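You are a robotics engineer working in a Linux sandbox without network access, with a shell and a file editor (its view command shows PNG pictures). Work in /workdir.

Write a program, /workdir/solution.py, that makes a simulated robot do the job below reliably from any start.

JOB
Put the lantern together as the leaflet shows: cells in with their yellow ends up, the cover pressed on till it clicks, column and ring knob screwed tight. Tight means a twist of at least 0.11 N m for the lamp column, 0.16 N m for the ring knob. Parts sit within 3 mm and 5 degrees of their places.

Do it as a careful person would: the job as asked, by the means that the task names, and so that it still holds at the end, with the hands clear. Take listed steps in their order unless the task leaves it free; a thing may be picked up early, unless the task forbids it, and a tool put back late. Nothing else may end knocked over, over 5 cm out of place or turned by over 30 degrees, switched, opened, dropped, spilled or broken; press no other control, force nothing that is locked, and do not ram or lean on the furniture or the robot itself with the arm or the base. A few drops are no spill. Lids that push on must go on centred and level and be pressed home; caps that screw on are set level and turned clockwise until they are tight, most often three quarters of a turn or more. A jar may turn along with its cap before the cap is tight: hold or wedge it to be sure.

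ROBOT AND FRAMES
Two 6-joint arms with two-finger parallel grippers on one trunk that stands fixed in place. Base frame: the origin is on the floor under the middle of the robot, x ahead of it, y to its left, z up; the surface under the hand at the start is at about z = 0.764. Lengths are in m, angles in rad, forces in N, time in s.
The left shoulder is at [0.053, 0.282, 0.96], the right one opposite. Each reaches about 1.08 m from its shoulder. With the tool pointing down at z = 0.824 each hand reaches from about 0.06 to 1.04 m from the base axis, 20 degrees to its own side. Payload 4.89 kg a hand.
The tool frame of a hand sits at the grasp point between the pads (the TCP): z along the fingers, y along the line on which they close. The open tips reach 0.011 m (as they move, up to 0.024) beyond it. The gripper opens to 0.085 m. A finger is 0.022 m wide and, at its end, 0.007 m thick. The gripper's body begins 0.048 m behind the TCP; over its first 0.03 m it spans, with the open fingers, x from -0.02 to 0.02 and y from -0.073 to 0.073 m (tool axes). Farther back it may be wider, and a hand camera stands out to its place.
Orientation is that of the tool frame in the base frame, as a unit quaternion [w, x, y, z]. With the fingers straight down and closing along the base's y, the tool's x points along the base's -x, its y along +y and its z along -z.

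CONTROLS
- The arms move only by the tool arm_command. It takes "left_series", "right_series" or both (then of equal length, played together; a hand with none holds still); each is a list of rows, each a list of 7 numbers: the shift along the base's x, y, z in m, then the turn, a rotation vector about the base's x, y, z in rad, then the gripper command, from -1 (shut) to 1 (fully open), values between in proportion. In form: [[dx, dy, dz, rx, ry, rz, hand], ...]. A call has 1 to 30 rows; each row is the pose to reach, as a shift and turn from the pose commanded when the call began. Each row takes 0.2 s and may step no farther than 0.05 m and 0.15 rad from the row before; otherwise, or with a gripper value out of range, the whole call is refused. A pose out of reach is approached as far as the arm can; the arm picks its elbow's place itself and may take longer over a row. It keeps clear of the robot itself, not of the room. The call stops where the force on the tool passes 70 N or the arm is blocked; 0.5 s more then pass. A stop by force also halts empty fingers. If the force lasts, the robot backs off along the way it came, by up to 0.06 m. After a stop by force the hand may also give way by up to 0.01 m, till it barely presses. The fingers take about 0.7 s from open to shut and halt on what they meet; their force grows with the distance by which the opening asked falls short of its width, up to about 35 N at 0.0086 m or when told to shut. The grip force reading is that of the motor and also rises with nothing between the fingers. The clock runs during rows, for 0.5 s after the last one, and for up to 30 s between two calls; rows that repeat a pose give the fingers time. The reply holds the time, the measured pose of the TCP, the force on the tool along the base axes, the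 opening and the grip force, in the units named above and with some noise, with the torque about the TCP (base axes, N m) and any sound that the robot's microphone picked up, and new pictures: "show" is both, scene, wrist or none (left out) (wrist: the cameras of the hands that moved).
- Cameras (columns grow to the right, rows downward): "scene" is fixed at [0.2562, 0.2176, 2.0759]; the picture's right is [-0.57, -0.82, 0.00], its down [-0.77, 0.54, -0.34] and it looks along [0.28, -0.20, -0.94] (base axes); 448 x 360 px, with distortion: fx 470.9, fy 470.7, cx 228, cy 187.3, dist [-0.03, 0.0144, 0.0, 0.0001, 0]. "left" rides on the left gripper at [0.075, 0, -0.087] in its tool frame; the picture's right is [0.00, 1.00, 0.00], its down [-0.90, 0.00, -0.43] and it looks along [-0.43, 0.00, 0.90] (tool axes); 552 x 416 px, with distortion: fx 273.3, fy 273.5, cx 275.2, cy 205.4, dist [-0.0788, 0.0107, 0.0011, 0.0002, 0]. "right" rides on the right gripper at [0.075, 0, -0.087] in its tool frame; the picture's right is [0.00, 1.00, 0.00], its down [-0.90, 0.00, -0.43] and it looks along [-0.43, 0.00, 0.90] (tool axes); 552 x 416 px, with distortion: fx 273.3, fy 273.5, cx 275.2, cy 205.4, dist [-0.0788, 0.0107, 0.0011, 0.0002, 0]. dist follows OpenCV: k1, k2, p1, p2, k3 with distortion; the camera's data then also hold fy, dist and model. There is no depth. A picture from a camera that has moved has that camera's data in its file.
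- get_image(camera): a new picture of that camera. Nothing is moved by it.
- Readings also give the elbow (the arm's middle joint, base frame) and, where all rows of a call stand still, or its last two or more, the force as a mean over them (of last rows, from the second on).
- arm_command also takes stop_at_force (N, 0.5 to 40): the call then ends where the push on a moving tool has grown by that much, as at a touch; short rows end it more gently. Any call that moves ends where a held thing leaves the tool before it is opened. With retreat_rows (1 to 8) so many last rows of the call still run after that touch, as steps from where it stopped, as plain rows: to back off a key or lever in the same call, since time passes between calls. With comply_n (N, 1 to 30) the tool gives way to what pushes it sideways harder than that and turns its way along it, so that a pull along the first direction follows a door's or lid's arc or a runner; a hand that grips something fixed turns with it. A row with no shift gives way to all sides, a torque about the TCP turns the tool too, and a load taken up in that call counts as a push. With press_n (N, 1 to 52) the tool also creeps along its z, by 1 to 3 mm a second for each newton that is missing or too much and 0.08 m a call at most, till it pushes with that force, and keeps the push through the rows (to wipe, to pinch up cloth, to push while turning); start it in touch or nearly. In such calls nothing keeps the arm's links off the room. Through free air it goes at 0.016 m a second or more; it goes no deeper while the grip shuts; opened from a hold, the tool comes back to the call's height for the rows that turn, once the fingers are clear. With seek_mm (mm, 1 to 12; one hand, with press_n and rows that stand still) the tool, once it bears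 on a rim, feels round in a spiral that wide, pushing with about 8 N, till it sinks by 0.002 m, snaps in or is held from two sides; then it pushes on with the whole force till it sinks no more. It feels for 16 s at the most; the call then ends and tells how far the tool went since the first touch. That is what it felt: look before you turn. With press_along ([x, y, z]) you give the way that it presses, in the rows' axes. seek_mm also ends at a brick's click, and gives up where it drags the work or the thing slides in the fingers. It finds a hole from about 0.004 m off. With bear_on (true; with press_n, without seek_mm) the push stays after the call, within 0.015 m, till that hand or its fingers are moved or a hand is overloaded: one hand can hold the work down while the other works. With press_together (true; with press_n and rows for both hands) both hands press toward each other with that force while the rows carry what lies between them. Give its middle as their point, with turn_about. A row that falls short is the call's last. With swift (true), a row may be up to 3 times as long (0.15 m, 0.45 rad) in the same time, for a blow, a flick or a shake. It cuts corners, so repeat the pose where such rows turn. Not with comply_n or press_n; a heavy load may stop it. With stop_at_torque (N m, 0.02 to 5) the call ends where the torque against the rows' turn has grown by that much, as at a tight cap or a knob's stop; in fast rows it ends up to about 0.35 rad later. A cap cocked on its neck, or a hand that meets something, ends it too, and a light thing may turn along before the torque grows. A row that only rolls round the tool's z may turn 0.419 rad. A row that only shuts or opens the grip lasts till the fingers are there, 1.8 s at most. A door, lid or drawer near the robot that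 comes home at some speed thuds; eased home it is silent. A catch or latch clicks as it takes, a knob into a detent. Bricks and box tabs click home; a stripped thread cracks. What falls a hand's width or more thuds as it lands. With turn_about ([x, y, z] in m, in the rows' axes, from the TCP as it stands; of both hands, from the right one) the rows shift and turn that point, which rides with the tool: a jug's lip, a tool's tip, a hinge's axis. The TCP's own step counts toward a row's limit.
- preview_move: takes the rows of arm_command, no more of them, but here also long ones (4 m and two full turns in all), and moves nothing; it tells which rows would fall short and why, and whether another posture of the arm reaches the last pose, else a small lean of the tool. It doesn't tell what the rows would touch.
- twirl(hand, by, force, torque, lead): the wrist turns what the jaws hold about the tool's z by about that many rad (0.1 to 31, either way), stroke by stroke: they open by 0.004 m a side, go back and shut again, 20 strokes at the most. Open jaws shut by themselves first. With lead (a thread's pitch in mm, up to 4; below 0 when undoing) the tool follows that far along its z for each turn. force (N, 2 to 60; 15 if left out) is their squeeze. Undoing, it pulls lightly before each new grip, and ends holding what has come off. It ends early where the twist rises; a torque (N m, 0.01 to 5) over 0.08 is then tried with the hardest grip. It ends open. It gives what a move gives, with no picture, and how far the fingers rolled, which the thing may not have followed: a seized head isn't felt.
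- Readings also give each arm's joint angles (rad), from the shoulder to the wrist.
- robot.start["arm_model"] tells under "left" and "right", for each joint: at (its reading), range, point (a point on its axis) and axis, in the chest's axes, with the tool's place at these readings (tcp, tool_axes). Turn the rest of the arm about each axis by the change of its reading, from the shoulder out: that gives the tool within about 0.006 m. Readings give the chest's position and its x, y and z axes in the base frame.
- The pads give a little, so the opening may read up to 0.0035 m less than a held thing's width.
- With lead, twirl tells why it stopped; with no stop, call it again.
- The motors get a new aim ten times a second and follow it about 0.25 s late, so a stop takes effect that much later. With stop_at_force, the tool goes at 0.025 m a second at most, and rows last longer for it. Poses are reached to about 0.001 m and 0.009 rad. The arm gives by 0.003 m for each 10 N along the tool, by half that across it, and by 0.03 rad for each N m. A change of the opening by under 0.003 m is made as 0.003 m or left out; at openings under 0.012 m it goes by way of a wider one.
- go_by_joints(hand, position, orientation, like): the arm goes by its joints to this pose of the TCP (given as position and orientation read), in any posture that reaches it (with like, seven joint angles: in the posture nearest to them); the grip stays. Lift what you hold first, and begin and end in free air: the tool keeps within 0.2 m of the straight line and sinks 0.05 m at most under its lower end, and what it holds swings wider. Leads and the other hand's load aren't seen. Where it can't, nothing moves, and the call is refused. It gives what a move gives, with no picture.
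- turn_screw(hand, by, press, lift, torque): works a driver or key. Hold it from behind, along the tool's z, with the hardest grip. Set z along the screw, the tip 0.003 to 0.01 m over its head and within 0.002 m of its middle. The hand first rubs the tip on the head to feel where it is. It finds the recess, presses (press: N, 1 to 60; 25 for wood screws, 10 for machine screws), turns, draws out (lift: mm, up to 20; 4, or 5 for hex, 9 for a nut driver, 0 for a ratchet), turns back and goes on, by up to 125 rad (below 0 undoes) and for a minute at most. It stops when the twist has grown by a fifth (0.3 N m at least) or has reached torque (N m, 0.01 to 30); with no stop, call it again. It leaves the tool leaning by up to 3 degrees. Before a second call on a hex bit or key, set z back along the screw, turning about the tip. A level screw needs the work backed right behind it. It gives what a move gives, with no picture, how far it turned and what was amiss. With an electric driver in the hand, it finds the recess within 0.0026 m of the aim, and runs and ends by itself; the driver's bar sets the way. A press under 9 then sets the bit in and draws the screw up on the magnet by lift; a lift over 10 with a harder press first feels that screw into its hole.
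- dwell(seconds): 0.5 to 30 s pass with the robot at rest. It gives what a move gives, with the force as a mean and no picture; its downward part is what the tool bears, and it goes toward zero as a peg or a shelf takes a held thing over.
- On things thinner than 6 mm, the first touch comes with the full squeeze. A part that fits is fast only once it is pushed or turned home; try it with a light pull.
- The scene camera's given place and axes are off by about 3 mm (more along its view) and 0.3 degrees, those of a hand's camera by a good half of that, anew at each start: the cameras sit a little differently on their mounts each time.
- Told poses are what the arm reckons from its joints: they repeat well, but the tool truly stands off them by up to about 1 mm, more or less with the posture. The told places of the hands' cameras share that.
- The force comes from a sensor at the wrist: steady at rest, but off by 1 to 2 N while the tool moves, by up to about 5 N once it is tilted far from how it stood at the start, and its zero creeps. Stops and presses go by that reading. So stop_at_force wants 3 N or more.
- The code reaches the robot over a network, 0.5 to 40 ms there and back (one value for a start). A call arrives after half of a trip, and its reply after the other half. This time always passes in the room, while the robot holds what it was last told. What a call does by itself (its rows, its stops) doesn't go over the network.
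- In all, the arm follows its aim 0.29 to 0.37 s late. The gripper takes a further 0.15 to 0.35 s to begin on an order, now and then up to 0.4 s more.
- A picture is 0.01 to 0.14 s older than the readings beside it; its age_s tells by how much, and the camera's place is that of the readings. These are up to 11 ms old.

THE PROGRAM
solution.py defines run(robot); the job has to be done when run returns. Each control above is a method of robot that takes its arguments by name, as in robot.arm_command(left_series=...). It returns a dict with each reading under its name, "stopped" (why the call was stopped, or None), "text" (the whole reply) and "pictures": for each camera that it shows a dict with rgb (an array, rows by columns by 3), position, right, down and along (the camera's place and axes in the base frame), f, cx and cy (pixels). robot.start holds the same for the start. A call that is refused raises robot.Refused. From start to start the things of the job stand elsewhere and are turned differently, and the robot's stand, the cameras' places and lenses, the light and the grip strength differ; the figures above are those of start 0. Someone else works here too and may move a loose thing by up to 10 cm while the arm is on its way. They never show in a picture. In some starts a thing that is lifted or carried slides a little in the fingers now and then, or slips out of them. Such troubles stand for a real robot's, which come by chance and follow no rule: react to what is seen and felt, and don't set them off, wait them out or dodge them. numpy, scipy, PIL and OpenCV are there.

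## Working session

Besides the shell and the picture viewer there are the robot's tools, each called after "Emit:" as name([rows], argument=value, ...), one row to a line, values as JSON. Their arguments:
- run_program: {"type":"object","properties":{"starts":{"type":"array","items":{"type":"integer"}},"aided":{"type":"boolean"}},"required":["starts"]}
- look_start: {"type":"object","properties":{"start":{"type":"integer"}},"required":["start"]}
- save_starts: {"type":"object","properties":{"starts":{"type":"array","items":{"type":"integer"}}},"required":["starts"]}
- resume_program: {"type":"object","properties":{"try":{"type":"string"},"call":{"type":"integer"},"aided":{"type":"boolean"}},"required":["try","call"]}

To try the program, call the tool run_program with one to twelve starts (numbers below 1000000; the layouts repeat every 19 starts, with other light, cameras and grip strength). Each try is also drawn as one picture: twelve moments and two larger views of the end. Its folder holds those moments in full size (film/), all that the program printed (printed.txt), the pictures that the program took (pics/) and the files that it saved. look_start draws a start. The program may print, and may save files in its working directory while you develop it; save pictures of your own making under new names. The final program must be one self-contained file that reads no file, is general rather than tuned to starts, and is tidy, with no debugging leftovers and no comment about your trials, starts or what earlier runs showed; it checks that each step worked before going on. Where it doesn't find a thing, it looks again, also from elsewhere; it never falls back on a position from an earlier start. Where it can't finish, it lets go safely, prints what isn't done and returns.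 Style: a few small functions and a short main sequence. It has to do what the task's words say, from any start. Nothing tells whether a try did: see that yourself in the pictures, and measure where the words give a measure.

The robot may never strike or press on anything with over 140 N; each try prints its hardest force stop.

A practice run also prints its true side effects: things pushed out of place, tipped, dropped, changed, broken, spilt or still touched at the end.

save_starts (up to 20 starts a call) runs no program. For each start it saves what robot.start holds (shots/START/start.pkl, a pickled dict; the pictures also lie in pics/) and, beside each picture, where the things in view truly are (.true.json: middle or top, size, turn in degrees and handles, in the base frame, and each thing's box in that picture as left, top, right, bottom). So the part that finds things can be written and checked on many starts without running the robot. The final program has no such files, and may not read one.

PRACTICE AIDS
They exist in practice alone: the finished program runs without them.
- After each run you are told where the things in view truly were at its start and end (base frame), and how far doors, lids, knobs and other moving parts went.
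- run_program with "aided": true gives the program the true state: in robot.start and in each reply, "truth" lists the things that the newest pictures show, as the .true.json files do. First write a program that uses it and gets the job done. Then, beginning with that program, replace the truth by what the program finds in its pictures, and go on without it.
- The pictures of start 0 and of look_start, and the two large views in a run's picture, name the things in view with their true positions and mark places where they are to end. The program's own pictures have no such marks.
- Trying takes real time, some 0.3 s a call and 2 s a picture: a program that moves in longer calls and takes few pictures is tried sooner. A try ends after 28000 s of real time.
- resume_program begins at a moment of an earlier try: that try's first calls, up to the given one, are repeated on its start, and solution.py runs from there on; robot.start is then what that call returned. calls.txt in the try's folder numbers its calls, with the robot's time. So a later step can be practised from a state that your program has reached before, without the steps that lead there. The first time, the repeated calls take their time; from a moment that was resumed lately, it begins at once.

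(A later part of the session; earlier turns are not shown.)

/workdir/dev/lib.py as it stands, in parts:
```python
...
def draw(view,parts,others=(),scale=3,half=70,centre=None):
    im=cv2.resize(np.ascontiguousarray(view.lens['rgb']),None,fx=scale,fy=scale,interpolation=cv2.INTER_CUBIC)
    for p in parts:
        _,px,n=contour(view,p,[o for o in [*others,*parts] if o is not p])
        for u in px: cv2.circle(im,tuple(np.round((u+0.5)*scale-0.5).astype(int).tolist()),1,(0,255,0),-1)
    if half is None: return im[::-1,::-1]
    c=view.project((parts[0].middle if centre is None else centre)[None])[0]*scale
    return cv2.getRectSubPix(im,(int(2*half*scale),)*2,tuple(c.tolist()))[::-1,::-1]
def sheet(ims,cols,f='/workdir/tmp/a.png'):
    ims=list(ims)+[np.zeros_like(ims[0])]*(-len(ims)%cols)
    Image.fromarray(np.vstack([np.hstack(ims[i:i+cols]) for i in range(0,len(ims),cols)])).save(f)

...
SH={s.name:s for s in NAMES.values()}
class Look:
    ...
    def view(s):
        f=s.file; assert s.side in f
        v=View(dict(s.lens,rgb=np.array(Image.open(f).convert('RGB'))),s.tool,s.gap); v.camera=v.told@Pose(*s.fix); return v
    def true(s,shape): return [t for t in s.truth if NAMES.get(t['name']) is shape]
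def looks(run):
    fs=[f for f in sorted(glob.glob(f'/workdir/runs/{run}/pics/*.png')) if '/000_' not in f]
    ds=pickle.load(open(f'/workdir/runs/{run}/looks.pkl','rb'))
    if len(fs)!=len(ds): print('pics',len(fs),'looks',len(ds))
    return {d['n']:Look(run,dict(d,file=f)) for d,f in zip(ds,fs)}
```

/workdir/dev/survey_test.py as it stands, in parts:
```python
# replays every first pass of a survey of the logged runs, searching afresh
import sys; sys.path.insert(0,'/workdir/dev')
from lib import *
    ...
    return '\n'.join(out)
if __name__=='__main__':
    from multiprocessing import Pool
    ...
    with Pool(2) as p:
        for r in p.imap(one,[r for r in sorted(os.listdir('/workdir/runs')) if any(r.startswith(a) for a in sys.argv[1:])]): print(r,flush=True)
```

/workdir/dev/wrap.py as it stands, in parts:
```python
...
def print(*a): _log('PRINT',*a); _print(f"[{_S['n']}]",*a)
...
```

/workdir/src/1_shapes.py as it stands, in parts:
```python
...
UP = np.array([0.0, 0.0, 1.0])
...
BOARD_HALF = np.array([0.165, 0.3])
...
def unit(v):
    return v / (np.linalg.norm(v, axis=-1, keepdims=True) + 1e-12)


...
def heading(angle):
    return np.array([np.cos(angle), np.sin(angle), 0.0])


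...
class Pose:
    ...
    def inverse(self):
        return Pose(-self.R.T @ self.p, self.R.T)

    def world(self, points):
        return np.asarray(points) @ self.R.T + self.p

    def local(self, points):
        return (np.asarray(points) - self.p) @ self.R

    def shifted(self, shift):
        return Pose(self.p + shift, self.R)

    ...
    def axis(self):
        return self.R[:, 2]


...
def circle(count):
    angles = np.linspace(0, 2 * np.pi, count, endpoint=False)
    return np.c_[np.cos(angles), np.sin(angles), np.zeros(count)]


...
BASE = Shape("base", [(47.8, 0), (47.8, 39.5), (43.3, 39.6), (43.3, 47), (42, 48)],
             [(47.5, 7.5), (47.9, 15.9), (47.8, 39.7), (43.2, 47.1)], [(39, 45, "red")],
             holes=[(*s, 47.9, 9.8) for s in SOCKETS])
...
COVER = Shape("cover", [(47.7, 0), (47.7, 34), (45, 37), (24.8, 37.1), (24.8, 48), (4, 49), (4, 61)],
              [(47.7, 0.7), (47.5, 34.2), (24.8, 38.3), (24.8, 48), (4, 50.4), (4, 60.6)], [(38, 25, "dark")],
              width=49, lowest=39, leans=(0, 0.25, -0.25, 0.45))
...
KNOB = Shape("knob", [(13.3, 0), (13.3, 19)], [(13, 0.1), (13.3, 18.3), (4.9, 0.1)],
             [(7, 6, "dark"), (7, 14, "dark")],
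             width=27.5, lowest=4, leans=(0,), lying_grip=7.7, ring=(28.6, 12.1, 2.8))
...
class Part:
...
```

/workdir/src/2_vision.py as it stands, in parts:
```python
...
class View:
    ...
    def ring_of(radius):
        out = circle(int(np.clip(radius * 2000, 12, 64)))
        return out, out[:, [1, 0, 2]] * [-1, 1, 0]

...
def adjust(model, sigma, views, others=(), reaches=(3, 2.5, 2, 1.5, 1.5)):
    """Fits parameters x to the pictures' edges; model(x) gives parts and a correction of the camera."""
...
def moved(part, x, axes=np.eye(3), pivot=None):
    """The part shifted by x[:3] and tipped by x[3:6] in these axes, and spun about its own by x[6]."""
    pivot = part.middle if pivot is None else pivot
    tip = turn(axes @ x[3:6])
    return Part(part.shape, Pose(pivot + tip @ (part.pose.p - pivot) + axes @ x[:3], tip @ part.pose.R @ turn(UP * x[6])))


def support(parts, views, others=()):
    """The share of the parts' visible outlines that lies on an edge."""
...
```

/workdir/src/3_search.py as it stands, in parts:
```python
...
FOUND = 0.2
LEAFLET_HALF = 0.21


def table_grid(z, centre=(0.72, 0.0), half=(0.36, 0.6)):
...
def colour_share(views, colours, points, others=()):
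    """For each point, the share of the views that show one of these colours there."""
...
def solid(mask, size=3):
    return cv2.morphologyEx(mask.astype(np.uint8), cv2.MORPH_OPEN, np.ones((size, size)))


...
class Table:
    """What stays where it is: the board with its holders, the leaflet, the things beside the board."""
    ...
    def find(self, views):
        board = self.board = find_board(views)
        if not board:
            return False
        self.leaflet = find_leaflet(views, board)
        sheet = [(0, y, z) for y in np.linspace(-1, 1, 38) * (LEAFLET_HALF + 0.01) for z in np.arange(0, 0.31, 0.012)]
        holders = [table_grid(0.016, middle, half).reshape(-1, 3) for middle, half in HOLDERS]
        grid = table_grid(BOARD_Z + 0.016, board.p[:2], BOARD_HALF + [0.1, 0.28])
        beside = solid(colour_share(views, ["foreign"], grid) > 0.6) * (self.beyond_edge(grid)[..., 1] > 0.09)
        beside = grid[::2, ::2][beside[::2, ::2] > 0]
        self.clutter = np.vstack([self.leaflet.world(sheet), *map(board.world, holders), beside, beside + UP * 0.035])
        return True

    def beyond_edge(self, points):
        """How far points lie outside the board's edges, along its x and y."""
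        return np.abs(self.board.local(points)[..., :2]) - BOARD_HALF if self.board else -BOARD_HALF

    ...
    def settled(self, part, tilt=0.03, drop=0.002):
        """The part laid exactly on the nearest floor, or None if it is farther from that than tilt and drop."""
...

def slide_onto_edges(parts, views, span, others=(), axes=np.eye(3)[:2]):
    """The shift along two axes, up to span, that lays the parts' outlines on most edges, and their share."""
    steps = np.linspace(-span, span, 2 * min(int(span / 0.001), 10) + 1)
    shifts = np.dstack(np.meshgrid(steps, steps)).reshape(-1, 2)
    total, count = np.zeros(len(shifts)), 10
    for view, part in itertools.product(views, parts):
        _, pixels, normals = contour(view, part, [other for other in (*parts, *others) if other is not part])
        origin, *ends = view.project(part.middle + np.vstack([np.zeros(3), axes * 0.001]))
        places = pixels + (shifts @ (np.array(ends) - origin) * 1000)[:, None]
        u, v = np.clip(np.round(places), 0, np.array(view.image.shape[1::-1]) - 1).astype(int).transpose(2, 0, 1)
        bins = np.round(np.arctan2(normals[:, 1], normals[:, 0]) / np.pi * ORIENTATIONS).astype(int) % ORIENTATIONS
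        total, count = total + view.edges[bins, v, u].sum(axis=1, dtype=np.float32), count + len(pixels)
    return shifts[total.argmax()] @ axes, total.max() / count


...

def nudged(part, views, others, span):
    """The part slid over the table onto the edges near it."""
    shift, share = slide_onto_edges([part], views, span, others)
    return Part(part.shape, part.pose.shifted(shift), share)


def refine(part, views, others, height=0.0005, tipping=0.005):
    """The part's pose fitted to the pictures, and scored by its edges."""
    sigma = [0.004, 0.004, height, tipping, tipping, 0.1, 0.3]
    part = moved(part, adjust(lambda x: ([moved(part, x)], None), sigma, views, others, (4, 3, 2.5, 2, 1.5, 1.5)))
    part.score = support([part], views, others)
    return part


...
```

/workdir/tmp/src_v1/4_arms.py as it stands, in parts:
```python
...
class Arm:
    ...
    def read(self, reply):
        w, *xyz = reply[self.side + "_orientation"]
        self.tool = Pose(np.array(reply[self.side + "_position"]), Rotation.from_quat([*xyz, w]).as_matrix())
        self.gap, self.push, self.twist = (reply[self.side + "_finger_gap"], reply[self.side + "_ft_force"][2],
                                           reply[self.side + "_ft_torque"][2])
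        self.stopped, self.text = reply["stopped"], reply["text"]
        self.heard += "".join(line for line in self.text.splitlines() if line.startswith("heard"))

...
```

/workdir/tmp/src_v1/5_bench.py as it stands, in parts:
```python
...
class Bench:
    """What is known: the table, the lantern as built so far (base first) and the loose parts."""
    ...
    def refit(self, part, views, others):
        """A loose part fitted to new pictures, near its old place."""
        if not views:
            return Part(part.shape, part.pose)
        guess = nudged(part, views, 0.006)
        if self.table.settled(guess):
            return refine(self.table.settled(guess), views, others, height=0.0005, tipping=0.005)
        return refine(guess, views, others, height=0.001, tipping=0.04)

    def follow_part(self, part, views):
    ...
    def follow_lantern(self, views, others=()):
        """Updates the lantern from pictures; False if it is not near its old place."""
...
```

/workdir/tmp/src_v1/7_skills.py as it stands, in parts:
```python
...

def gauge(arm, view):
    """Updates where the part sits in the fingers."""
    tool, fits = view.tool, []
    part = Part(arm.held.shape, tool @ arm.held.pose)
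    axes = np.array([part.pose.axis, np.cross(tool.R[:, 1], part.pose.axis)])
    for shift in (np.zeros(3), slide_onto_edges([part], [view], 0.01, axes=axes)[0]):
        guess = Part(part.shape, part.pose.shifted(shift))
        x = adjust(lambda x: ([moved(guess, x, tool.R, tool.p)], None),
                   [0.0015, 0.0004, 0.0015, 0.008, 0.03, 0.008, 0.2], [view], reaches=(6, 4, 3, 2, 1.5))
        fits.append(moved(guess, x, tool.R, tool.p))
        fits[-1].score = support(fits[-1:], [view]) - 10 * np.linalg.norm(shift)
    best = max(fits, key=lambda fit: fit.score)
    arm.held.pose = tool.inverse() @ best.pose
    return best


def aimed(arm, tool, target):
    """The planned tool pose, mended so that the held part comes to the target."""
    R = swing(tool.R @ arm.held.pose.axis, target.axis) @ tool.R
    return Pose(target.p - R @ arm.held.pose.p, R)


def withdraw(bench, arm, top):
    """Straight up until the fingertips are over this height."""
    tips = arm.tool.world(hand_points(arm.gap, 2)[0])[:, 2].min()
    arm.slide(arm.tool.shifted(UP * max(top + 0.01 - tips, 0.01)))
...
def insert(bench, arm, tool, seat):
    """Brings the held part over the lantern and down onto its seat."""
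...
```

View /workdir/tmp/a.png

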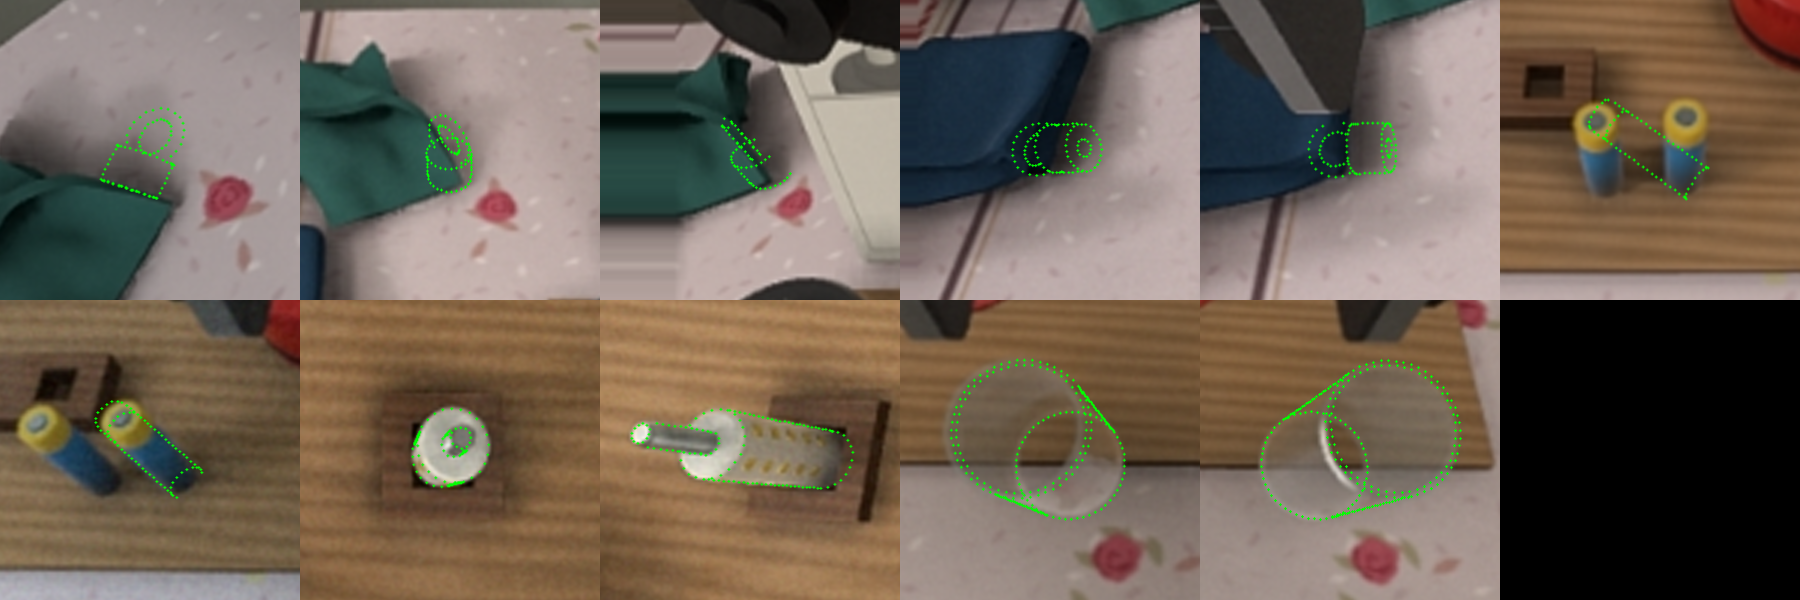

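```bash
cd /workdir && export OMP_NUM_THREADS=1 OPENBLAS_NUM_THREADS=1; python - <<'E'
import sys; sys.path.insert(0,'dev'); from ed import sub
sub('3','''        beside = solid(colour_share(views, ["foreign"], grid) > 0.6) * (self.beyond_edge(grid)[..., 1] > 0.09)
''','''        far = (self.beyond_edge(grid)[..., 1] > 0.09) | (board.local(grid)[..., 0] > BOARD_HALF[0] + 0.07)
        beside = solid(colour_share(views, ["foreign"], grid) > 0.6) * far
''')
sub('3',"board.p[:2], BOARD_HALF + [0.1, 0.28])","board.p[:2] + [0.03, 0], BOARD_HALF + [0.13, 0.28])")
sub('5','''        if not views:
            return Part(part.shape, part.pose)
        guess = nudged(part, views, 0.006)
        if self.table.settled(guess):
            return refine(self.table.settled(guess), views, others, height=0.0005, tipping=0.005)
        return refine(guess, views, others, height=0.001, tipping=0.04)
''','''        flat = self.table.settled(part)
        leeway = {} if flat else {"height": 0.001, "tipping": 0.04}
        return refine(nudged(flat or part, views, others, 0.006), views, others, **leeway)
''')
E
cat > dev/close_test.py <<'E'
import sys; sys.path.insert(0,'/workdir/dev')
from survey_test import *
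from collections import defaultdict
def one(run):
    L=looks(run); ls=list(L.values()); b=Bench.__new__(Bench); b.table=Table(); rng=np.random.default_rng(0); out=[]
    b.table.find([l.view for l in ls[:8]])
    for l in ls:
        if l.held or l.gap>.08: continue
        c=[p for p in l.loose if np.linalg.norm(p.middle-l.p)<.16 and abs(l.tool.local(p.middle)[1])<.025 and abs(l.gap-p.shape.width-.02)<.002 and l.true(p.shape)]
        if not c: continue
        p=min(c,key=lambda p:np.linalg.norm(p.middle-l.p)); t=min(l.true(p.shape),key=lambda t:np.linalg.norm(t['centre']-p.middle))
        if np.linalg.norm(t['centre']-p.middle)>.005: continue
        if t['tilt'] in(0,90): p=b.table.settled(p,.2,.006) or p
        others=[o for o in l.lantern+l.loose if np.linalg.norm(o.middle-p.middle)>.01]
        f=b.refit(p,[l.view],others); out.append((p.shape.name,'true',f.score,np.linalg.norm((f.middle-t['centre'])[:2])*1000,run,l.n))
        for d in(.005,.012,.02,.04):
            g=b.refit(Part(p.shape,p.pose.shifted(heading(rng.uniform(0,7))*d)),[l.view],others); e=np.linalg.norm(g.middle-f.middle)*1000
            out.append((p.shape.name,'wrong' if e>2 else 'back',g.score,e,run,l.n,d))
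        del l.view
    return out
if __name__=='__main__':
    from multiprocessing import Pool
    cv2.setNumThreads(1); R=defaultdict(list)
    with Pool(2) as p:
        for r in p.imap(one,[r for r in sorted(os.listdir('/workdir/runs')) if any(r.startswith(a) for a in sys.argv[1:])]):
            for x in r: R[x[:2]].append(x[2:])
    for s in SH:
        if R[s,'true']:
            T,W=R[s,'true'],R[s,'wrong']
            print(s,len(T),'true',np.round(np.percentile([x[0] for x in T],[0,5,50]),2),'err',np.round(np.percentile([x[1] for x in T],[50,95,100]),1),'wrong',len(W),'of near',sum(x[-1]==.005 for x in W),[(round(float(x[0]),2),round(x[1])) for x in sorted(W)[-4:]],min(T)[2:])
E
time python dev/close_test.py 016 017
```

```text
cell 68 true [0.58 0.62 0.68] err [0.8 2.  2.6] wrong 203 of near 0 [(0.39, 4), (0.39, 13), (0.39, 4), (0.4, 12)] ('017_start3', 60)
cover 20 true [0.48 0.5  0.56] err [0.6 1.8 1.9] wrong 58 of near 0 [(0.2, 4), (0.21, 3), (0.22, 3), (0.24, 2)] ('017_start10', 125)
column 20 true [0.63 0.64 0.7 ] err [0.5 1.1 1.2] wrong 58 of near 0 [(0.38, 6), (0.38, 6), (0.38, 6), (0.39, 6)] ('017_start1', 139)
cone 27 true [0.48 0.52 0.61] err [0.4 1.  1.5] wrong 81 of near 0 [(0.27, 5), (0.27, 7), (0.28, 3), (0.29, 4)] ('017_start1', 217)
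globe 20 true [0.29 0.35 0.51] err [0.7 1.4 1.5] wrong 59 of near 0 [(0.3, 3), (0.31, 2), (0.34, 2), (0.36, 2)] ('017_start10', 232)
hood 16 true [0.67 0.7  0.74] err [0.4 1.1 1.4] wrong 43 of near 0 [(0.2, 4), (0.21, 3), (0.21, 5), (0.3, 3)] ('017_start1', 250)
knob 34 true [0.38 0.39 0.56] err [1.  1.6 1.9] wrong 101 of near 0 [(0.29, 4), (0.29, 4), (0.3, 4), (0.38, 6)] ('017_start1', 305)
real	0m23.584s
user	0m43.462s
sys	0m2.373s
```

```bash
cd /workdir && export OMP_NUM_THREADS=1 OPENBLAS_NUM_THREADS=1; python - <<'E'
import sys; sys.path.insert(0,'dev'); from ed import sub
sub('3','''    steps = np.linspace(-span, span, 2 * min(int(span / 0.001), 10) + 1)
''','''    step = 0.0055 * min(np.linalg.norm(view.camera.p - parts[-1].middle) for view in views)
    steps = np.linspace(-span, span, 2 * round(span / step) + 1)
''')
sub('5',"nudged(flat or part, views, others, 0.006)","nudged(flat or part, views, others, 0.015)")
sub('1',"[(27.7, 0.5), (27.8, 95.3), (25.8, 95.5)]","[(27.8, 0.2), (27.9, 95.2)]")
E
time python dev/close_test.py 016 017
```

```text
cell 68 true [0.59 0.62 0.68] err [0.8 2.  2.6] wrong 116 of near 0 [(0.41, 4), (0.41, 4), (0.41, 4), (0.42, 4)] ('017_start3', 60)
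cover 20 true [0.48 0.5  0.56] err [0.6 1.8 1.9] wrong 31 of near 0 [(0.2, 4), (0.2, 3), (0.2, 9), (0.21, 3)] ('017_start10', 125)
column 20 true [0.63 0.64 0.7 ] err [0.5 1.1 1.2] wrong 30 of near 0 [(0.33, 24), (0.34, 8), (0.35, 6), (0.39, 6)] ('017_start1', 139)
cone 27 true [0.48 0.52 0.6 ] err [0.4 1.  1.5] wrong 49 of near 0 [(0.27, 3), (0.27, 6), (0.27, 4), (0.29, 3)] ('017_start1', 217)
globe 20 true [0.31 0.36 0.56] err [0.6 1.4 1.4] wrong 40 of near 1 [(0.3, 32), (0.32, 2), (0.32, 3), (0.34, 3)] ('017_start10', 232)
hood 16 true [0.68 0.7  0.74] err [0.4 1.1 1.4] wrong 26 of near 0 [(0.19, 54), (0.19, 37), (0.2, 4), (0.2, 3)] ('017_start1', 250)
knob 34 true [0.35 0.38 0.55] err [1.  1.7 1.9] wrong 58 of near 0 [(0.3, 7), (0.31, 5), (0.34, 5), (0.38, 6)] ('017_start1', 324)
real	0m25.437s
user	0m46.948s
sys	0m2.742s
```

```bash
cd /workdir && export OMP_NUM_THREADS=1 OPENBLAS_NUM_THREADS=1; cat > dev/gauge_test.py <<'E'
import sys; sys.path.insert(0,'/workdir/dev')
from survey_test import *
from collections import defaultdict
class A: pass
def one(run):
    L=looks(run); ls=list(L.values()); rng=np.random.default_rng(0); out=[]
    for k,l in enumerate(ls):
        if not l.held or ls[k-1].held or not l.true(l.held[0].shape): continue
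        h=l.held[0]; S=h.shape; a=A(); a.held=Part(S,h.pose); p=Part(S,l.tool@h.pose)
        t=min(l.true(S),key=lambda t:np.linalg.norm(t['centre']-p.middle))
        f=gauge(a,l.view); e=(f.middle-t['centre'])*1000; tilt=np.degrees(np.arccos(min(1,f.pose.axis[2]))); kind=S.name+('/' if abs(h.pose.axis[2])<.85 else '')
        out.append((kind,'true',np.linalg.norm(e[:2]),abs(e[2]),abs(tilt-t['tilt']),f.score,run,l.n))
        ref=Part(S,a.held.pose)
        for j in range(6):
            an=rng.uniform(0,7); d=rng.uniform(.002,.007); tip=rng.uniform(-.1,.1)*(j%2)
            a.held=moved(ref,np.array([d*np.cos(an),0,d*np.sin(an),0,tip,0,0]),pivot=np.array([0,0,.01]))
            g=gauge(a,l.view); out.append((kind,'slid',np.linalg.norm((g.pose.p-f.pose.p)[:2])*1000,np.degrees(np.arccos(min(1,g.pose.axis@f.pose.axis))),g.score))
        del l.view
    return out
if __name__=='__main__':
    from multiprocessing import Pool
    cv2.setNumThreads(1); R=defaultdict(list)
    with Pool(2) as p:
        for r in p.imap(one,[r for r in sorted(os.listdir('/workdir/runs')) if any(r.startswith(a) for a in sys.argv[1:])]):
            for x in r: R[x[:2]].append(x[2:])
    P=lambda X,i,q,d=1:np.round(np.percentile([x[i] for x in X],q),d).tolist()
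    for s in sorted({k[0] for k in R}):
        T,W=R[s,'true'],R[s,'slid']
        print(f'{s:7}',len(T),'xy',P(T,0,[50,100]),'z',P(T,1,[50,100]),'tilt',P(T,2,[50,100]),'score',P(T,3,[0,50],2),max(T)[4][4:],max(T)[5],'| slid xy',P(W,0,[50,80,95,100]),'tilt',P(W,1,[50,95]))
E
time python dev/gauge_test.py 016 017
```

```text
cell    30 xy [0.8, 3.1] z [0.7, 5.2] tilt [0.4, 0.9] score [0.46, 0.68] start9 86 | slid xy [1.2, 2.3, 5.7, 7.4] tilt [1.0, 5.0]
cell/   5 xy [0.7, 1.5] z [0.4, 1.5] tilt [0.6, 0.6] score [0.57, 0.65] start0 71 | slid xy [3.9, 6.6, 8.2, 10.1] tilt [0.4, 4.4]
column  10 xy [0.6, 1.5] z [0.3, 0.6] tilt [0.4, 0.6] score [0.54, 0.66] start9 126 | slid xy [0.5, 1.0, 1.6, 8.6] tilt [2.4, 4.8]
cone/   10 xy [1.0, 3.1] z [0.5, 1.0] tilt [0.6, 4.0] score [0.32, 0.66] start5 165 | slid xy [2.4, 5.2, 7.8, 11.3] tilt [1.0, 5.4]
cover   10 xy [0.8, 1.2] z [0.6, 1.6] tilt [0.4, 0.8] score [0.42, 0.48] start10 132 | slid xy [0.3, 1.1, 4.8, 11.5] tilt [1.2, 5.7]
globe   7 xy [0.6, 1.3] z [0.3, 1.0] tilt [0.2, 0.4] score [0.42, 0.51] start8 205 | slid xy [0.4, 3.8, 7.7, 9.5] tilt [1.5, 4.9]
globe/  2 xy [0.9, 1.0] z [0.1, 0.2] tilt [0.4, 0.5] score [0.4, 0.44] start13 183 | slid xy [1.1, 3.8, 4.5, 4.6] tilt [1.2, 5.4]
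hood    8 xy [0.3, 1.0] z [0.5, 1.2] tilt [0.4, 0.6] score [0.65, 0.71] start8 222 | slid xy [0.2, 1.8, 5.0, 6.3] tilt [0.2, 3.9]
knob    7 xy [0.6, 1.9] z [0.8, 3.7] tilt [0.5, 0.9] score [0.27, 0.49] start13 284 | slid xy [1.1, 3.5, 5.5, 7.3] tilt [0.8, 4.1]
knob/   8 xy [0.9, 1.8] z [0.4, 1.5] tilt [3.1, 8.5] score [0.31, 0.45] start3 257 | slid xy [2.8, 4.9, 6.4, 7.9] tilt [0.9, 3.9]
real	0m15.067s
user	0m27.175s
sys	0m1.475s
```

```bash
cd /workdir && export OMP_NUM_THREADS=1 OPENBLAS_NUM_THREADS=1; python - <<'E'
import sys,re; sys.path.insert(0,'dev'); from ed import sub
sub('3','''    shifts = np.dstack(np.meshgrid(steps, steps)).reshape(-1, 2)
''','''    shifts = np.dstack(np.meshgrid(*[steps] * len(axes))).reshape(-1, len(axes))
''')
sub('3','"""The shift along two axes,','"""The shift along the axes,')
sub('3','''def nudged(part, views, others, span):
    """The part slid over the table onto the edges near it."""
    shift, share = slide_onto_edges([part], views, span, others)
''','''def nudged(part, views, others, span, axes=LEVEL):
    """The part slid onto the edges near it."""
    shift, share = slide_onto_edges([part], views, span, others, axes)
''')
sub('3',"others=(), axes=np.eye(3)[:2])","others=(), axes=LEVEL)")
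sub('3',"LEAFLET_HALF = 0.21\n","LEAFLET_HALF = 0.21\nLEVEL = np.eye(3)[:2]\n")
s=open('src/7_skills.py').read(); i=s.index('def gauge'); j=s.index('def aimed')
s=s[:i]+'''def gauge(arm, view):
    """Updates where the part sits in the fingers: as it was gripped, unless it has clearly slid or tipped."""
    tool = view.tool
    part, pads = Part(arm.held.shape, tool @ arm.held.pose), tool.world([0, 0, 0.012])
    ray = unit(part.middle - view.camera.p)
    axes = np.c_[np.cross(tool.R[:, 1], ray), tool.R[:, 1], ray]

    def fit(guess, leeway):
        sigma = np.r_[0.001 * leeway, 0.0004, 0.0008 * leeway, 0.008, 0.015 * leeway, 0.008, 0.2]
        x = adjust(lambda x: ([moved(guess, x, axes, pads)], None), sigma, [view], reaches=(4, 3, 2, 1.5, 1.5))
        found = moved(guess, x, axes, pads)
        slid = np.linalg.norm(found.middle - part.middle) + 0.05 * np.linalg.norm(found.pose.axis - part.pose.axis)
        found.score = support([found], [view]) - P[0] * slid
        return found

    guesses = [nudged(moved(part, np.array([0, 0, depth, 0, tip, 0, 0]), axes, pads), [view], (), 0.008, axes.T[:1])
               for depth in np.linspace(-0.0075, 0.0075, 7) for tip in np.linspace(-0.12, 0.12, 7)]
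    guesses.sort(key=lambda guess: -guess.score)
    best = max([fit(part, 1)] + [fit(guess, P[1]) for guess in guesses[:P[2]]], key=lambda found: found.score)
    arm.held.pose = tool.inverse() @ best.pose
    return best


import os; P=eval(os.environ.get('P','(6,3,5)'))
'''+s[j:]
open('src/7_skills.py','w').write(s)
E
for P in "(6,3,5)" "(3,3,5)" "(6,6,10)"; do echo $P; P=$P python dev/gauge_test.py 016 017; done
```

```text
(6,3,5)
cell    30 xy [0.8, 2.2] z [0.7, 2.2] tilt [0.4, 1.0] score [0.48, 0.68] start10 67 | slid xy [0.2, 0.3, 0.6, 5.1] tilt [0.2, 0.5]
cell/   5 xy [0.6, 2.3] z [0.5, 1.8] tilt [0.4, 1.2] score [0.58, 0.65] start0 71 | slid xy [0.3, 0.5, 1.4, 1.6] tilt [0.2, 0.5]
column  10 xy [0.8, 1.3] z [0.4, 0.6] tilt [0.5, 0.8] score [0.5, 0.65] start8 152 | slid xy [0.1, 0.1, 0.6, 1.1] tilt [0.2, 0.8]
cone/   10 xy [0.7, 1.1] z [0.4, 0.9] tilt [0.5, 0.7] score [0.48, 0.65] start13 168 | slid xy [0.2, 0.3, 0.6, 0.9] tilt [0.2, 0.5]
cover   10 xy [0.8, 1.2] z [0.5, 1.6] tilt [0.4, 0.9] score [0.41, 0.47] start10 132 | slid xy [0.0, 0.0, 0.0, 0.1] tilt [0.1, 0.3]
globe   7 xy [0.6, 1.3] z [0.2, 1.0] tilt [0.2, 0.4] score [0.42, 0.51] start8 205 | slid xy [0.0, 0.1, 0.1, 0.2] tilt [0.0, 0.5]
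globe/  2 xy [0.8, 1.1] z [0.1, 0.1] tilt [0.4, 0.7] score [0.39, 0.43] start13 183 | slid xy [0.4, 0.5, 2.1, 2.1] tilt [1.1, 1.6]
hood    8 xy [0.3, 1.0] z [0.5, 1.2] tilt [0.4, 0.6] score [0.65, 0.71] start8 222 | slid xy [0.0, 0.0, 0.1, 0.1] tilt [0.1, 0.2]
knob    7 xy [1.1, 1.9] z [1.3, 2.4] tilt [1.3, 4.9] score [0.31, 0.5] start3 275 | slid xy [0.2, 0.7, 1.2, 1.6] tilt [0.4, 2.5]
knob/   8 xy [1.1, 3.0] z [0.9, 1.5] tilt [2.4, 4.2] score [0.26, 0.46] start1 313 | slid xy [0.8, 1.5, 3.4, 4.5] tilt [1.4, 5.7]
(3,3,5)
cell    30 xy [0.8, 2.2] z [0.7, 2.8] tilt [0.4, 1.0] score [0.48, 0.68] start10 67 | slid xy [0.2, 0.3, 0.6, 6.5] tilt [0.2, 0.5]
cell/   5 xy [0.6, 2.3] z [0.5, 1.8] tilt [0.4, 1.2] score [0.59, 0.65] start0 71 | slid xy [0.3, 0.4, 1.3, 1.6] tilt [0.2, 0.5]
column  10 xy [0.8, 2.2] z [0.4, 1.0] tilt [0.4, 0.8] score [0.5, 0.65] start9 126 | slid xy [0.1, 0.1, 0.9, 1.3] tilt [0.2, 1.3]
cone/   10 xy [0.7, 1.1] z [0.4, 0.9] tilt [0.6, 0.9] score [0.5, 0.66] start13 168 | slid xy [0.2, 0.3, 0.7, 1.0] tilt [0.2, 0.8]
cover   10 xy [0.8, 1.2] z [0.5, 1.6] tilt [0.4, 0.9] score [0.41, 0.47] start10 132 | slid xy [0.0, 0.0, 0.0, 0.1] tilt [0.1, 0.2]
globe   7 xy [0.6, 1.3] z [0.2, 1.0] tilt [0.2, 0.4] score [0.42, 0.51] start8 205 | slid xy [0.0, 0.1, 0.1, 0.2] tilt [0.0, 0.5]
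globe/  2 xy [0.8, 0.9] z [0.6, 1.0] tilt [1.0, 1.5] score [0.4, 0.44] start10 240 | slid xy [0.1, 0.1, 0.1, 0.1] tilt [0.1, 0.1]
hood    8 xy [0.3, 1.0] z [0.5, 1.2] tilt [0.4, 0.6] score [0.65, 0.71] start8 222 | slid xy [0.0, 0.0, 0.1, 0.1] tilt [0.1, 0.2]
knob    7 xy [1.1, 1.9] z [1.3, 2.4] tilt [1.4, 4.9] score [0.32, 0.51] start3 275 | slid xy [0.2, 0.8, 1.3, 1.6] tilt [0.5, 6.7]
knob/   8 xy [1.5, 5.3] z [1.1, 2.8] tilt [1.9, 4.2] score [0.27, 0.47] start6 228 | slid xy [0.7, 1.5, 2.3, 4.5] tilt [1.1, 4.8]
(6,6,10)
cell    30 xy [0.8, 2.2] z [0.7, 2.6] tilt [0.4, 1.1] score [0.48, 0.69] start10 67 | slid xy [0.1, 0.2, 0.3, 6.3] tilt [0.2, 0.4]
cell/   5 xy [0.6, 2.6] z [0.4, 1.8] tilt [0.5, 1.1] score [0.58, 0.65] start0 71 | slid xy [0.1, 0.2, 0.2, 1.1] tilt [0.1, 0.3]
column  10 xy [0.7, 1.5] z [0.3, 0.6] tilt [0.5, 0.6] score [0.56, 0.66] start9 126 | slid xy [0.0, 0.1, 0.1, 1.4] tilt [0.1, 0.4]
cone/   10 xy [0.9, 1.1] z [0.4, 0.9] tilt [0.5, 1.0] score [0.49, 0.65] start6 168 | slid xy [0.1, 0.2, 0.5, 0.6] tilt [0.1, 0.6]
cover   10 xy [0.8, 1.2] z [0.7, 1.6] tilt [0.4, 0.9] score [0.41, 0.47] start3 141 | slid xy [0.0, 0.0, 0.0, 0.1] tilt [0.1, 0.2]
globe   7 xy [0.6, 1.3] z [0.2, 1.0] tilt [0.2, 0.4] score [0.42, 0.51] start8 205 | slid xy [0.0, 0.1, 0.1, 0.1] tilt [0.0, 0.1]
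globe/  2 xy [0.8, 1.1] z [0.1, 0.1] tilt [0.4, 0.7] score [0.39, 0.43] start13 183 | slid xy [0.4, 1.9, 2.5, 3.0] tilt [0.4, 1.4]
hood    8 xy [0.3, 1.0] z [0.5, 1.2] tilt [0.4, 0.6] score [0.65, 0.71] start8 222 | slid xy [0.0, 0.0, 0.0, 0.0] tilt [0.0, 0.2]
knob    7 xy [1.2, 1.6] z [1.5, 2.6] tilt [1.0, 2.2] score [0.31, 0.51] start3 275 | slid xy [0.2, 0.4, 0.8, 0.9] tilt [0.2, 2.2]
knob/   8 xy [1.4, 4.3] z [1.4, 2.3] tilt [1.0, 4.1] score [0.29, 0.46] start6 228 | slid xy [0.5, 0.9, 1.3, 2.1] tilt [0.4, 2.1]
```

```bash
cd /workdir && export OMP_NUM_THREADS=1 OPENBLAS_NUM_THREADS=1; python - <<'E'
import sys,re; sys.path.insert(0,'dev'); from ed import sub
sub('2','''        out, along = (v[:, [0, 2, 1]] for v in ring_of(r))
        core = out * r + UP * h
        for side in (-1, 1):
            points.append(core + side * tube * unit(np.cross(along, core - eye)))
            tangents.append(along)
''','''        out, around = circle(28)[:, None, [0, 2, 1]], circle(14)
        normals = out * around[:, :1] + around[:, 1:2] * [0, 1, 0]
        surface = out * r + UP * h + tube * normals
        grazed = np.abs((normals * unit(surface - eye)).sum(axis=2)) < 0.22
        grazed &= ((normals * out).sum(axis=2) > -0.3) | (abs(unit(eye - UP * h)[1]) > 0.3)
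        points.append(surface[grazed])
        tangents.append(unit(np.cross(normals, surface - eye))[grazed])
''')
sub('1',"ring=(28.6, 12.1, 2.8)","ring=(28.5, 12.2, 2.9)")
sub('7',"os.environ.get('P','(6,3,5)')","os.environ.get('P','(6,5,8)')")
E
cat > dev/t9.py <<'E'
import sys; sys.path.insert(0,'/workdir/dev')
from survey_test import *
class A: pass
ims=[]
for run in [r for r in sorted(os.listdir('/workdir/runs')) if r[:3]>='016']:
    for l in looks(run).values():
        if l.held and l.held[0].shape is KNOB and l.true(KNOB):
            a=A(); a.held=l.held[0]; p=Part(KNOB,l.tool@a.held.pose); f=gauge(a,l.view); t=l.true(KNOB)[0]
            print(run[4:],l.n,'%.2f'%f.score,'err',np.round((f.middle-t['centre'])@l.tool.R*1000,1),'nominal err',np.round((p.middle-t['centre'])@l.tool.R*1000,1),'tilt %.1f'%np.degrees(np.arccos(f.pose.axis[2])),t['tilt'],t['size'])
            ims.append(draw(l.view,[f],scale=2,half=70))
sheet(ims,6)
E
python dev/t9.py
```

```text
start0 270 0.59 err [-0.4  0.6  0.1] nominal err [-0.5  0.7  1. ] tilt 1.6 1 [0.032, 0.028, 0.045]
start0 287 0.54 err [ 0.3 -0.1 -0.1] nominal err [ 0.4 -0.4  0.3] tilt 0.0 0 [0.032, 0.028, 0.045]
start13 222 0.50 err [-1.1  0.   1.2] nominal err [-1.3  0.1  0.4] tilt 93.5 90 [0.032, 0.028, 0.045]
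start13 242 0.41 err [-1.   0.7  0.6] nominal err [ 0.3  0.2 -0.1] tilt 3.5 4 [0.032, 0.028, 0.045]
start13 284 0.55 err [ 2.2  0.2 -1.2] nominal err [1.9 0.2 0.3] tilt 0.9 0 [0.032, 0.028, 0.045]
start1 313 0.33 err [-2.1  0.   3.2] nominal err [-0.9  0.  -1.2] tilt 3.4 5 [0.032, 0.028, 0.045]
start1 331 0.24 err [ 0.2 -0.   1.2] nominal err [1.1 0.  3. ] tilt 1.2 0 [0.032, 0.028, 0.045]
start10 293 0.53 err [1.  0.6 0.2] nominal err [0.  1.  1.5] tilt 1.8 1 [0.032, 0.028, 0.045]
start10 310 0.52 err [-1.4  0.4  2.8] nominal err [0.4 0.6 4.7] tilt 6.2 1 [0.032, 0.028, 0.045]
start3 257 0.51 err [-1.9 -0.4 -0.7] nominal err [-2.3 -0.1  0.4] tilt 1.3 3 [0.032, 0.028, 0.045]
start3 275 0.35 err [1.9 0.4 0.2] nominal err [-0.2  0.3 -0.3] tilt 2.1 1 [0.032, 0.028, 0.045]
start6 228 0.30 err [ 1.5 -0.8 -2.4] nominal err [ 0.8 -1.1  1. ] tilt 1.8 4 [0.032, 0.028, 0.045]
start6 246 0.52 err [0.2 0.  0. ] nominal err [-0.1  0.1  0.3] tilt 0.4 0 [0.032, 0.028, 0.045]
start8 246 0.43 err [ 0.7 -0.9 -2.7] nominal err [ 1.4 -1.  -1. ] tilt 4.7 9 [0.032, 0.028, 0.045]
start8 263 0.49 err [ 1.4 -0.   0.1] nominal err [ 0.1 -0.3  0.4] tilt 1.3 0 [0.032, 0.028, 0.045]
```

View /workdir/tmp/a.png

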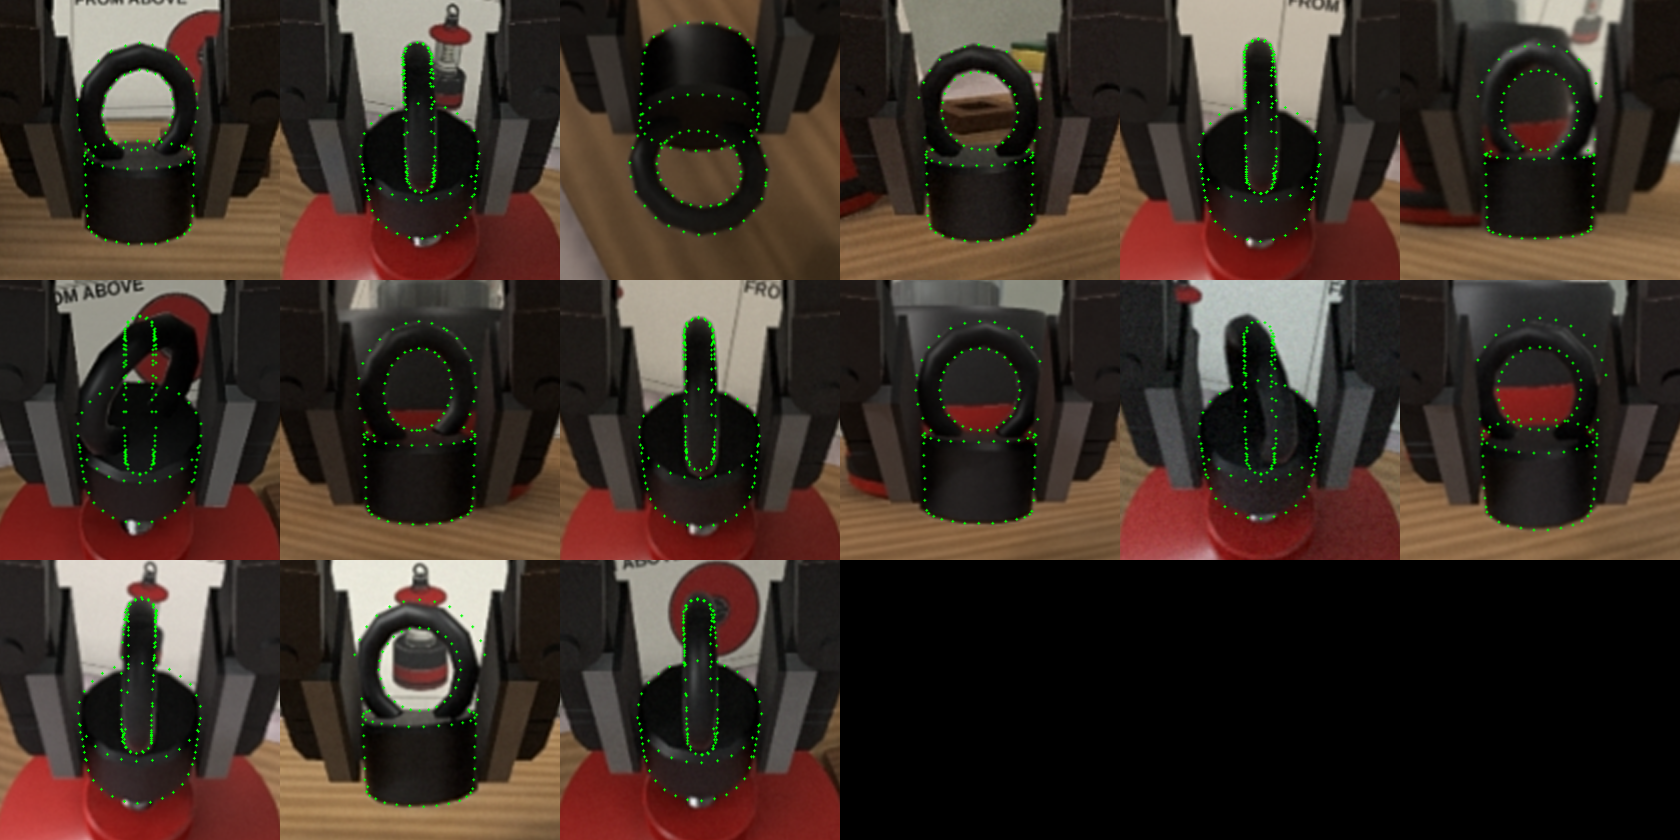

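```bash
cd /workdir && export OMP_NUM_THREADS=1 OPENBLAS_NUM_THREADS=1; cat > dev/lantern_test.py <<'E'
import sys; sys.path.insert(0,'/workdir/dev')
from survey_test import *
from collections import defaultdict
class A: pass
def one(run):
    L=looks(run); ls=list(L.values()); b=Bench.__new__(Bench); rng=np.random.default_rng(0); out=[]
    for k,l in enumerate(ls):
        if not l.lantern or np.linalg.norm((l.p-l.lantern[0].pose.p)[:2])>(.11 if l.held else .04) or l.gap>.08 or (l.held and l.p[2]<.87): continue
        ts=l.true(COVER) if len(l.lantern)>4 else l.true(BASE)
        if not ts: continue
        others=[]; kind=l.lantern[-1].shape.name+' on'
        if l.held:
            a=A(); a.held=l.held[0]; others=[gauge(a,l.view)]; kind=a.held.shape.name+(' aside' if np.linalg.norm((others[0].pose.p-l.lantern[0].pose.p)[:2])>.04 else ' held')
        b.lantern=l.lantern; ok=b.follow_lantern([l.view],others); fit=b.lantern
        e=np.linalg.norm((fit[0].pose.p-ts[0]['centre'])[:2])*1000
        out.append((kind,'true',e,support(fit,[l.view],others),np.linalg.norm((l.lantern[0].pose.p-ts[0]['centre'])[:2])*1000,run,l.n))
        for d in(.003,.006,.02,.05):
            s=heading(rng.uniform(0,7))*d; b.lantern=[Part(p.shape,p.pose.shifted(s)) for p in fit]; ok=b.follow_lantern([l.view],others)
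            out.append((kind,d,ok,np.linalg.norm(b.lantern[0].pose.p-fit[0].pose.p)*1000))
        del l.view
    return out
if __name__=='__main__':
    from multiprocessing import Pool
    cv2.setNumThreads(1); R=defaultdict(list)
    with Pool(2) as p:
        for r in p.imap(one,[r for r in sorted(os.listdir('/workdir/runs')) if any(r.startswith(a) for a in sys.argv[1:])]):
            for x in r: R[x[:2]].append(x[2:])
    P=lambda X,i,q,d=1:np.round(np.percentile([x[i] for x in X],q),d).tolist()
    for s in sorted({k[0] for k in R}):
        T=R[s,'true']
        print(f'{s:12}',len(T),'xy',P(T,0,[50,100]),'prior',P(T,2,[50,100]),'score',P(T,1,[0,50],2),max(T)[3][4:],max(T)[4],'| wrong/lost',[f"{sum(ok and e>1 for ok,e in R[s,d])}/{sum(not ok for ok,e in R[s,d])}" for d in(.003,.006,.02,.05)])
E
time python dev/lantern_test.py 016 017
```

```text
cell held    30 xy [0.9, 1.9] prior [0.8, 1.9] score [0.6, 0.65] start3 123 | wrong/lost ['0/0', '0/0', '11/19', '0/30']
cell on      30 xy [0.8, 1.9] prior [0.8, 2.3] score [0.55, 0.63] start3 91 | wrong/lost ['0/0', '0/0', '0/30', '0/30']
column held  10 xy [1.0, 4.2] prior [0.8, 1.0] score [0.26, 0.39] start9 126 | wrong/lost ['3/1', '6/0', '2/8', '0/10']
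column on    10 xy [0.8, 1.1] prior [2.2, 5.7] score [0.45, 0.56] start10 179 | wrong/lost ['0/0', '0/0', '0/10', '0/10']
cone held    12 xy [0.9, 1.5] prior [0.9, 1.2] score [0.5, 0.59] start10 192 | wrong/lost ['0/0', '0/0', '0/12', '0/12']
cone on      8 xy [0.8, 1.5] prior [0.9, 1.5] score [0.47, 0.53] start10 197 | wrong/lost ['1/0', '4/0', '0/8', '0/8']
cover aside  10 xy [0.7, 1.9] prior [0.8, 1.7] score [0.48, 0.62] start3 141 | wrong/lost ['0/0', '0/0', '0/10', '5/5']
cover held   10 xy [0.5, 1.9] prior [0.8, 1.9] score [0.56, 0.62] start3 145 | wrong/lost ['0/0', '0/0', '9/1', '0/10']
cover on     10 xy [0.8, 1.0] prior [0.5, 1.4] score [0.52, 0.56] start7 151 | wrong/lost ['0/0', '0/0', '0/10', '0/10']
globe held   8 xy [0.7, 3.7] prior [0.9, 1.5] score [0.26, 0.47] start1 239 | wrong/lost ['1/0', '0/1', '0/8', '0/8']
globe on     8 xy [0.8, 1.6] prior [0.5, 1.7] score [0.48, 0.52] start9 184 | wrong/lost ['0/0', '0/0', '1/7', '0/8']
hood aside   8 xy [0.8, 1.1] prior [0.7, 1.5] score [0.4, 0.51] start8 222 | wrong/lost ['0/0', '0/0', '0/8', '0/8']
hood held    8 xy [0.9, 2.8] prior [0.8, 1.6] score [0.26, 0.43] start9 201 | wrong/lost ['5/0', '5/0', '0/8', '0/8']
hood on      8 xy [1.1, 1.6] prior [1.3, 2.8] score [0.42, 0.51] start9 206 | wrong/lost ['0/0', '0/0', '0/8', '0/8']
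knob held    7 xy [0.9, 1.5] prior [0.9, 1.5] score [0.42, 0.49] start10 310 | wrong/lost ['0/0', '0/0', '0/7', '0/7']
knob on      7 xy [0.8, 1.3] prior [0.8, 1.6] score [0.41, 0.44] start6 280 | wrong/lost ['0/0', '0/0', '0/7', '0/7']
real	0m46.435s
user	1m28.795s
sys	0m2.133s
```

```bash
cd /workdir && export OMP_NUM_THREADS=1; cat > dev/t9.py <<'E'
import sys; sys.path.insert(0,'/workdir/dev')
from survey_test import *
class A: pass
ims=[]; b=Bench.__new__(Bench)
for run,n in (('017_start9',126),('016_start13',129),('017_start1',239),('017_start9',201),('016_start0',249),('016_start0',245)):
    l=looks(run)[n]; a=A(); a.held=l.held[0]; o=[gauge(a,l.view)]
    t=l.true(COVER)[0]; s=np.r_[(t['centre']-l.lantern[0].pose.p)[:2],0]
    ims.append(draw(l.view,[Part(p.shape,p.pose.shifted(s)) for p in l.lantern],o,scale=3,half=95,centre=l.lantern[0].pose.p+UP*.1))
sheet(ims,3)
E
python dev/t9.py
```

```text
(no output)
```

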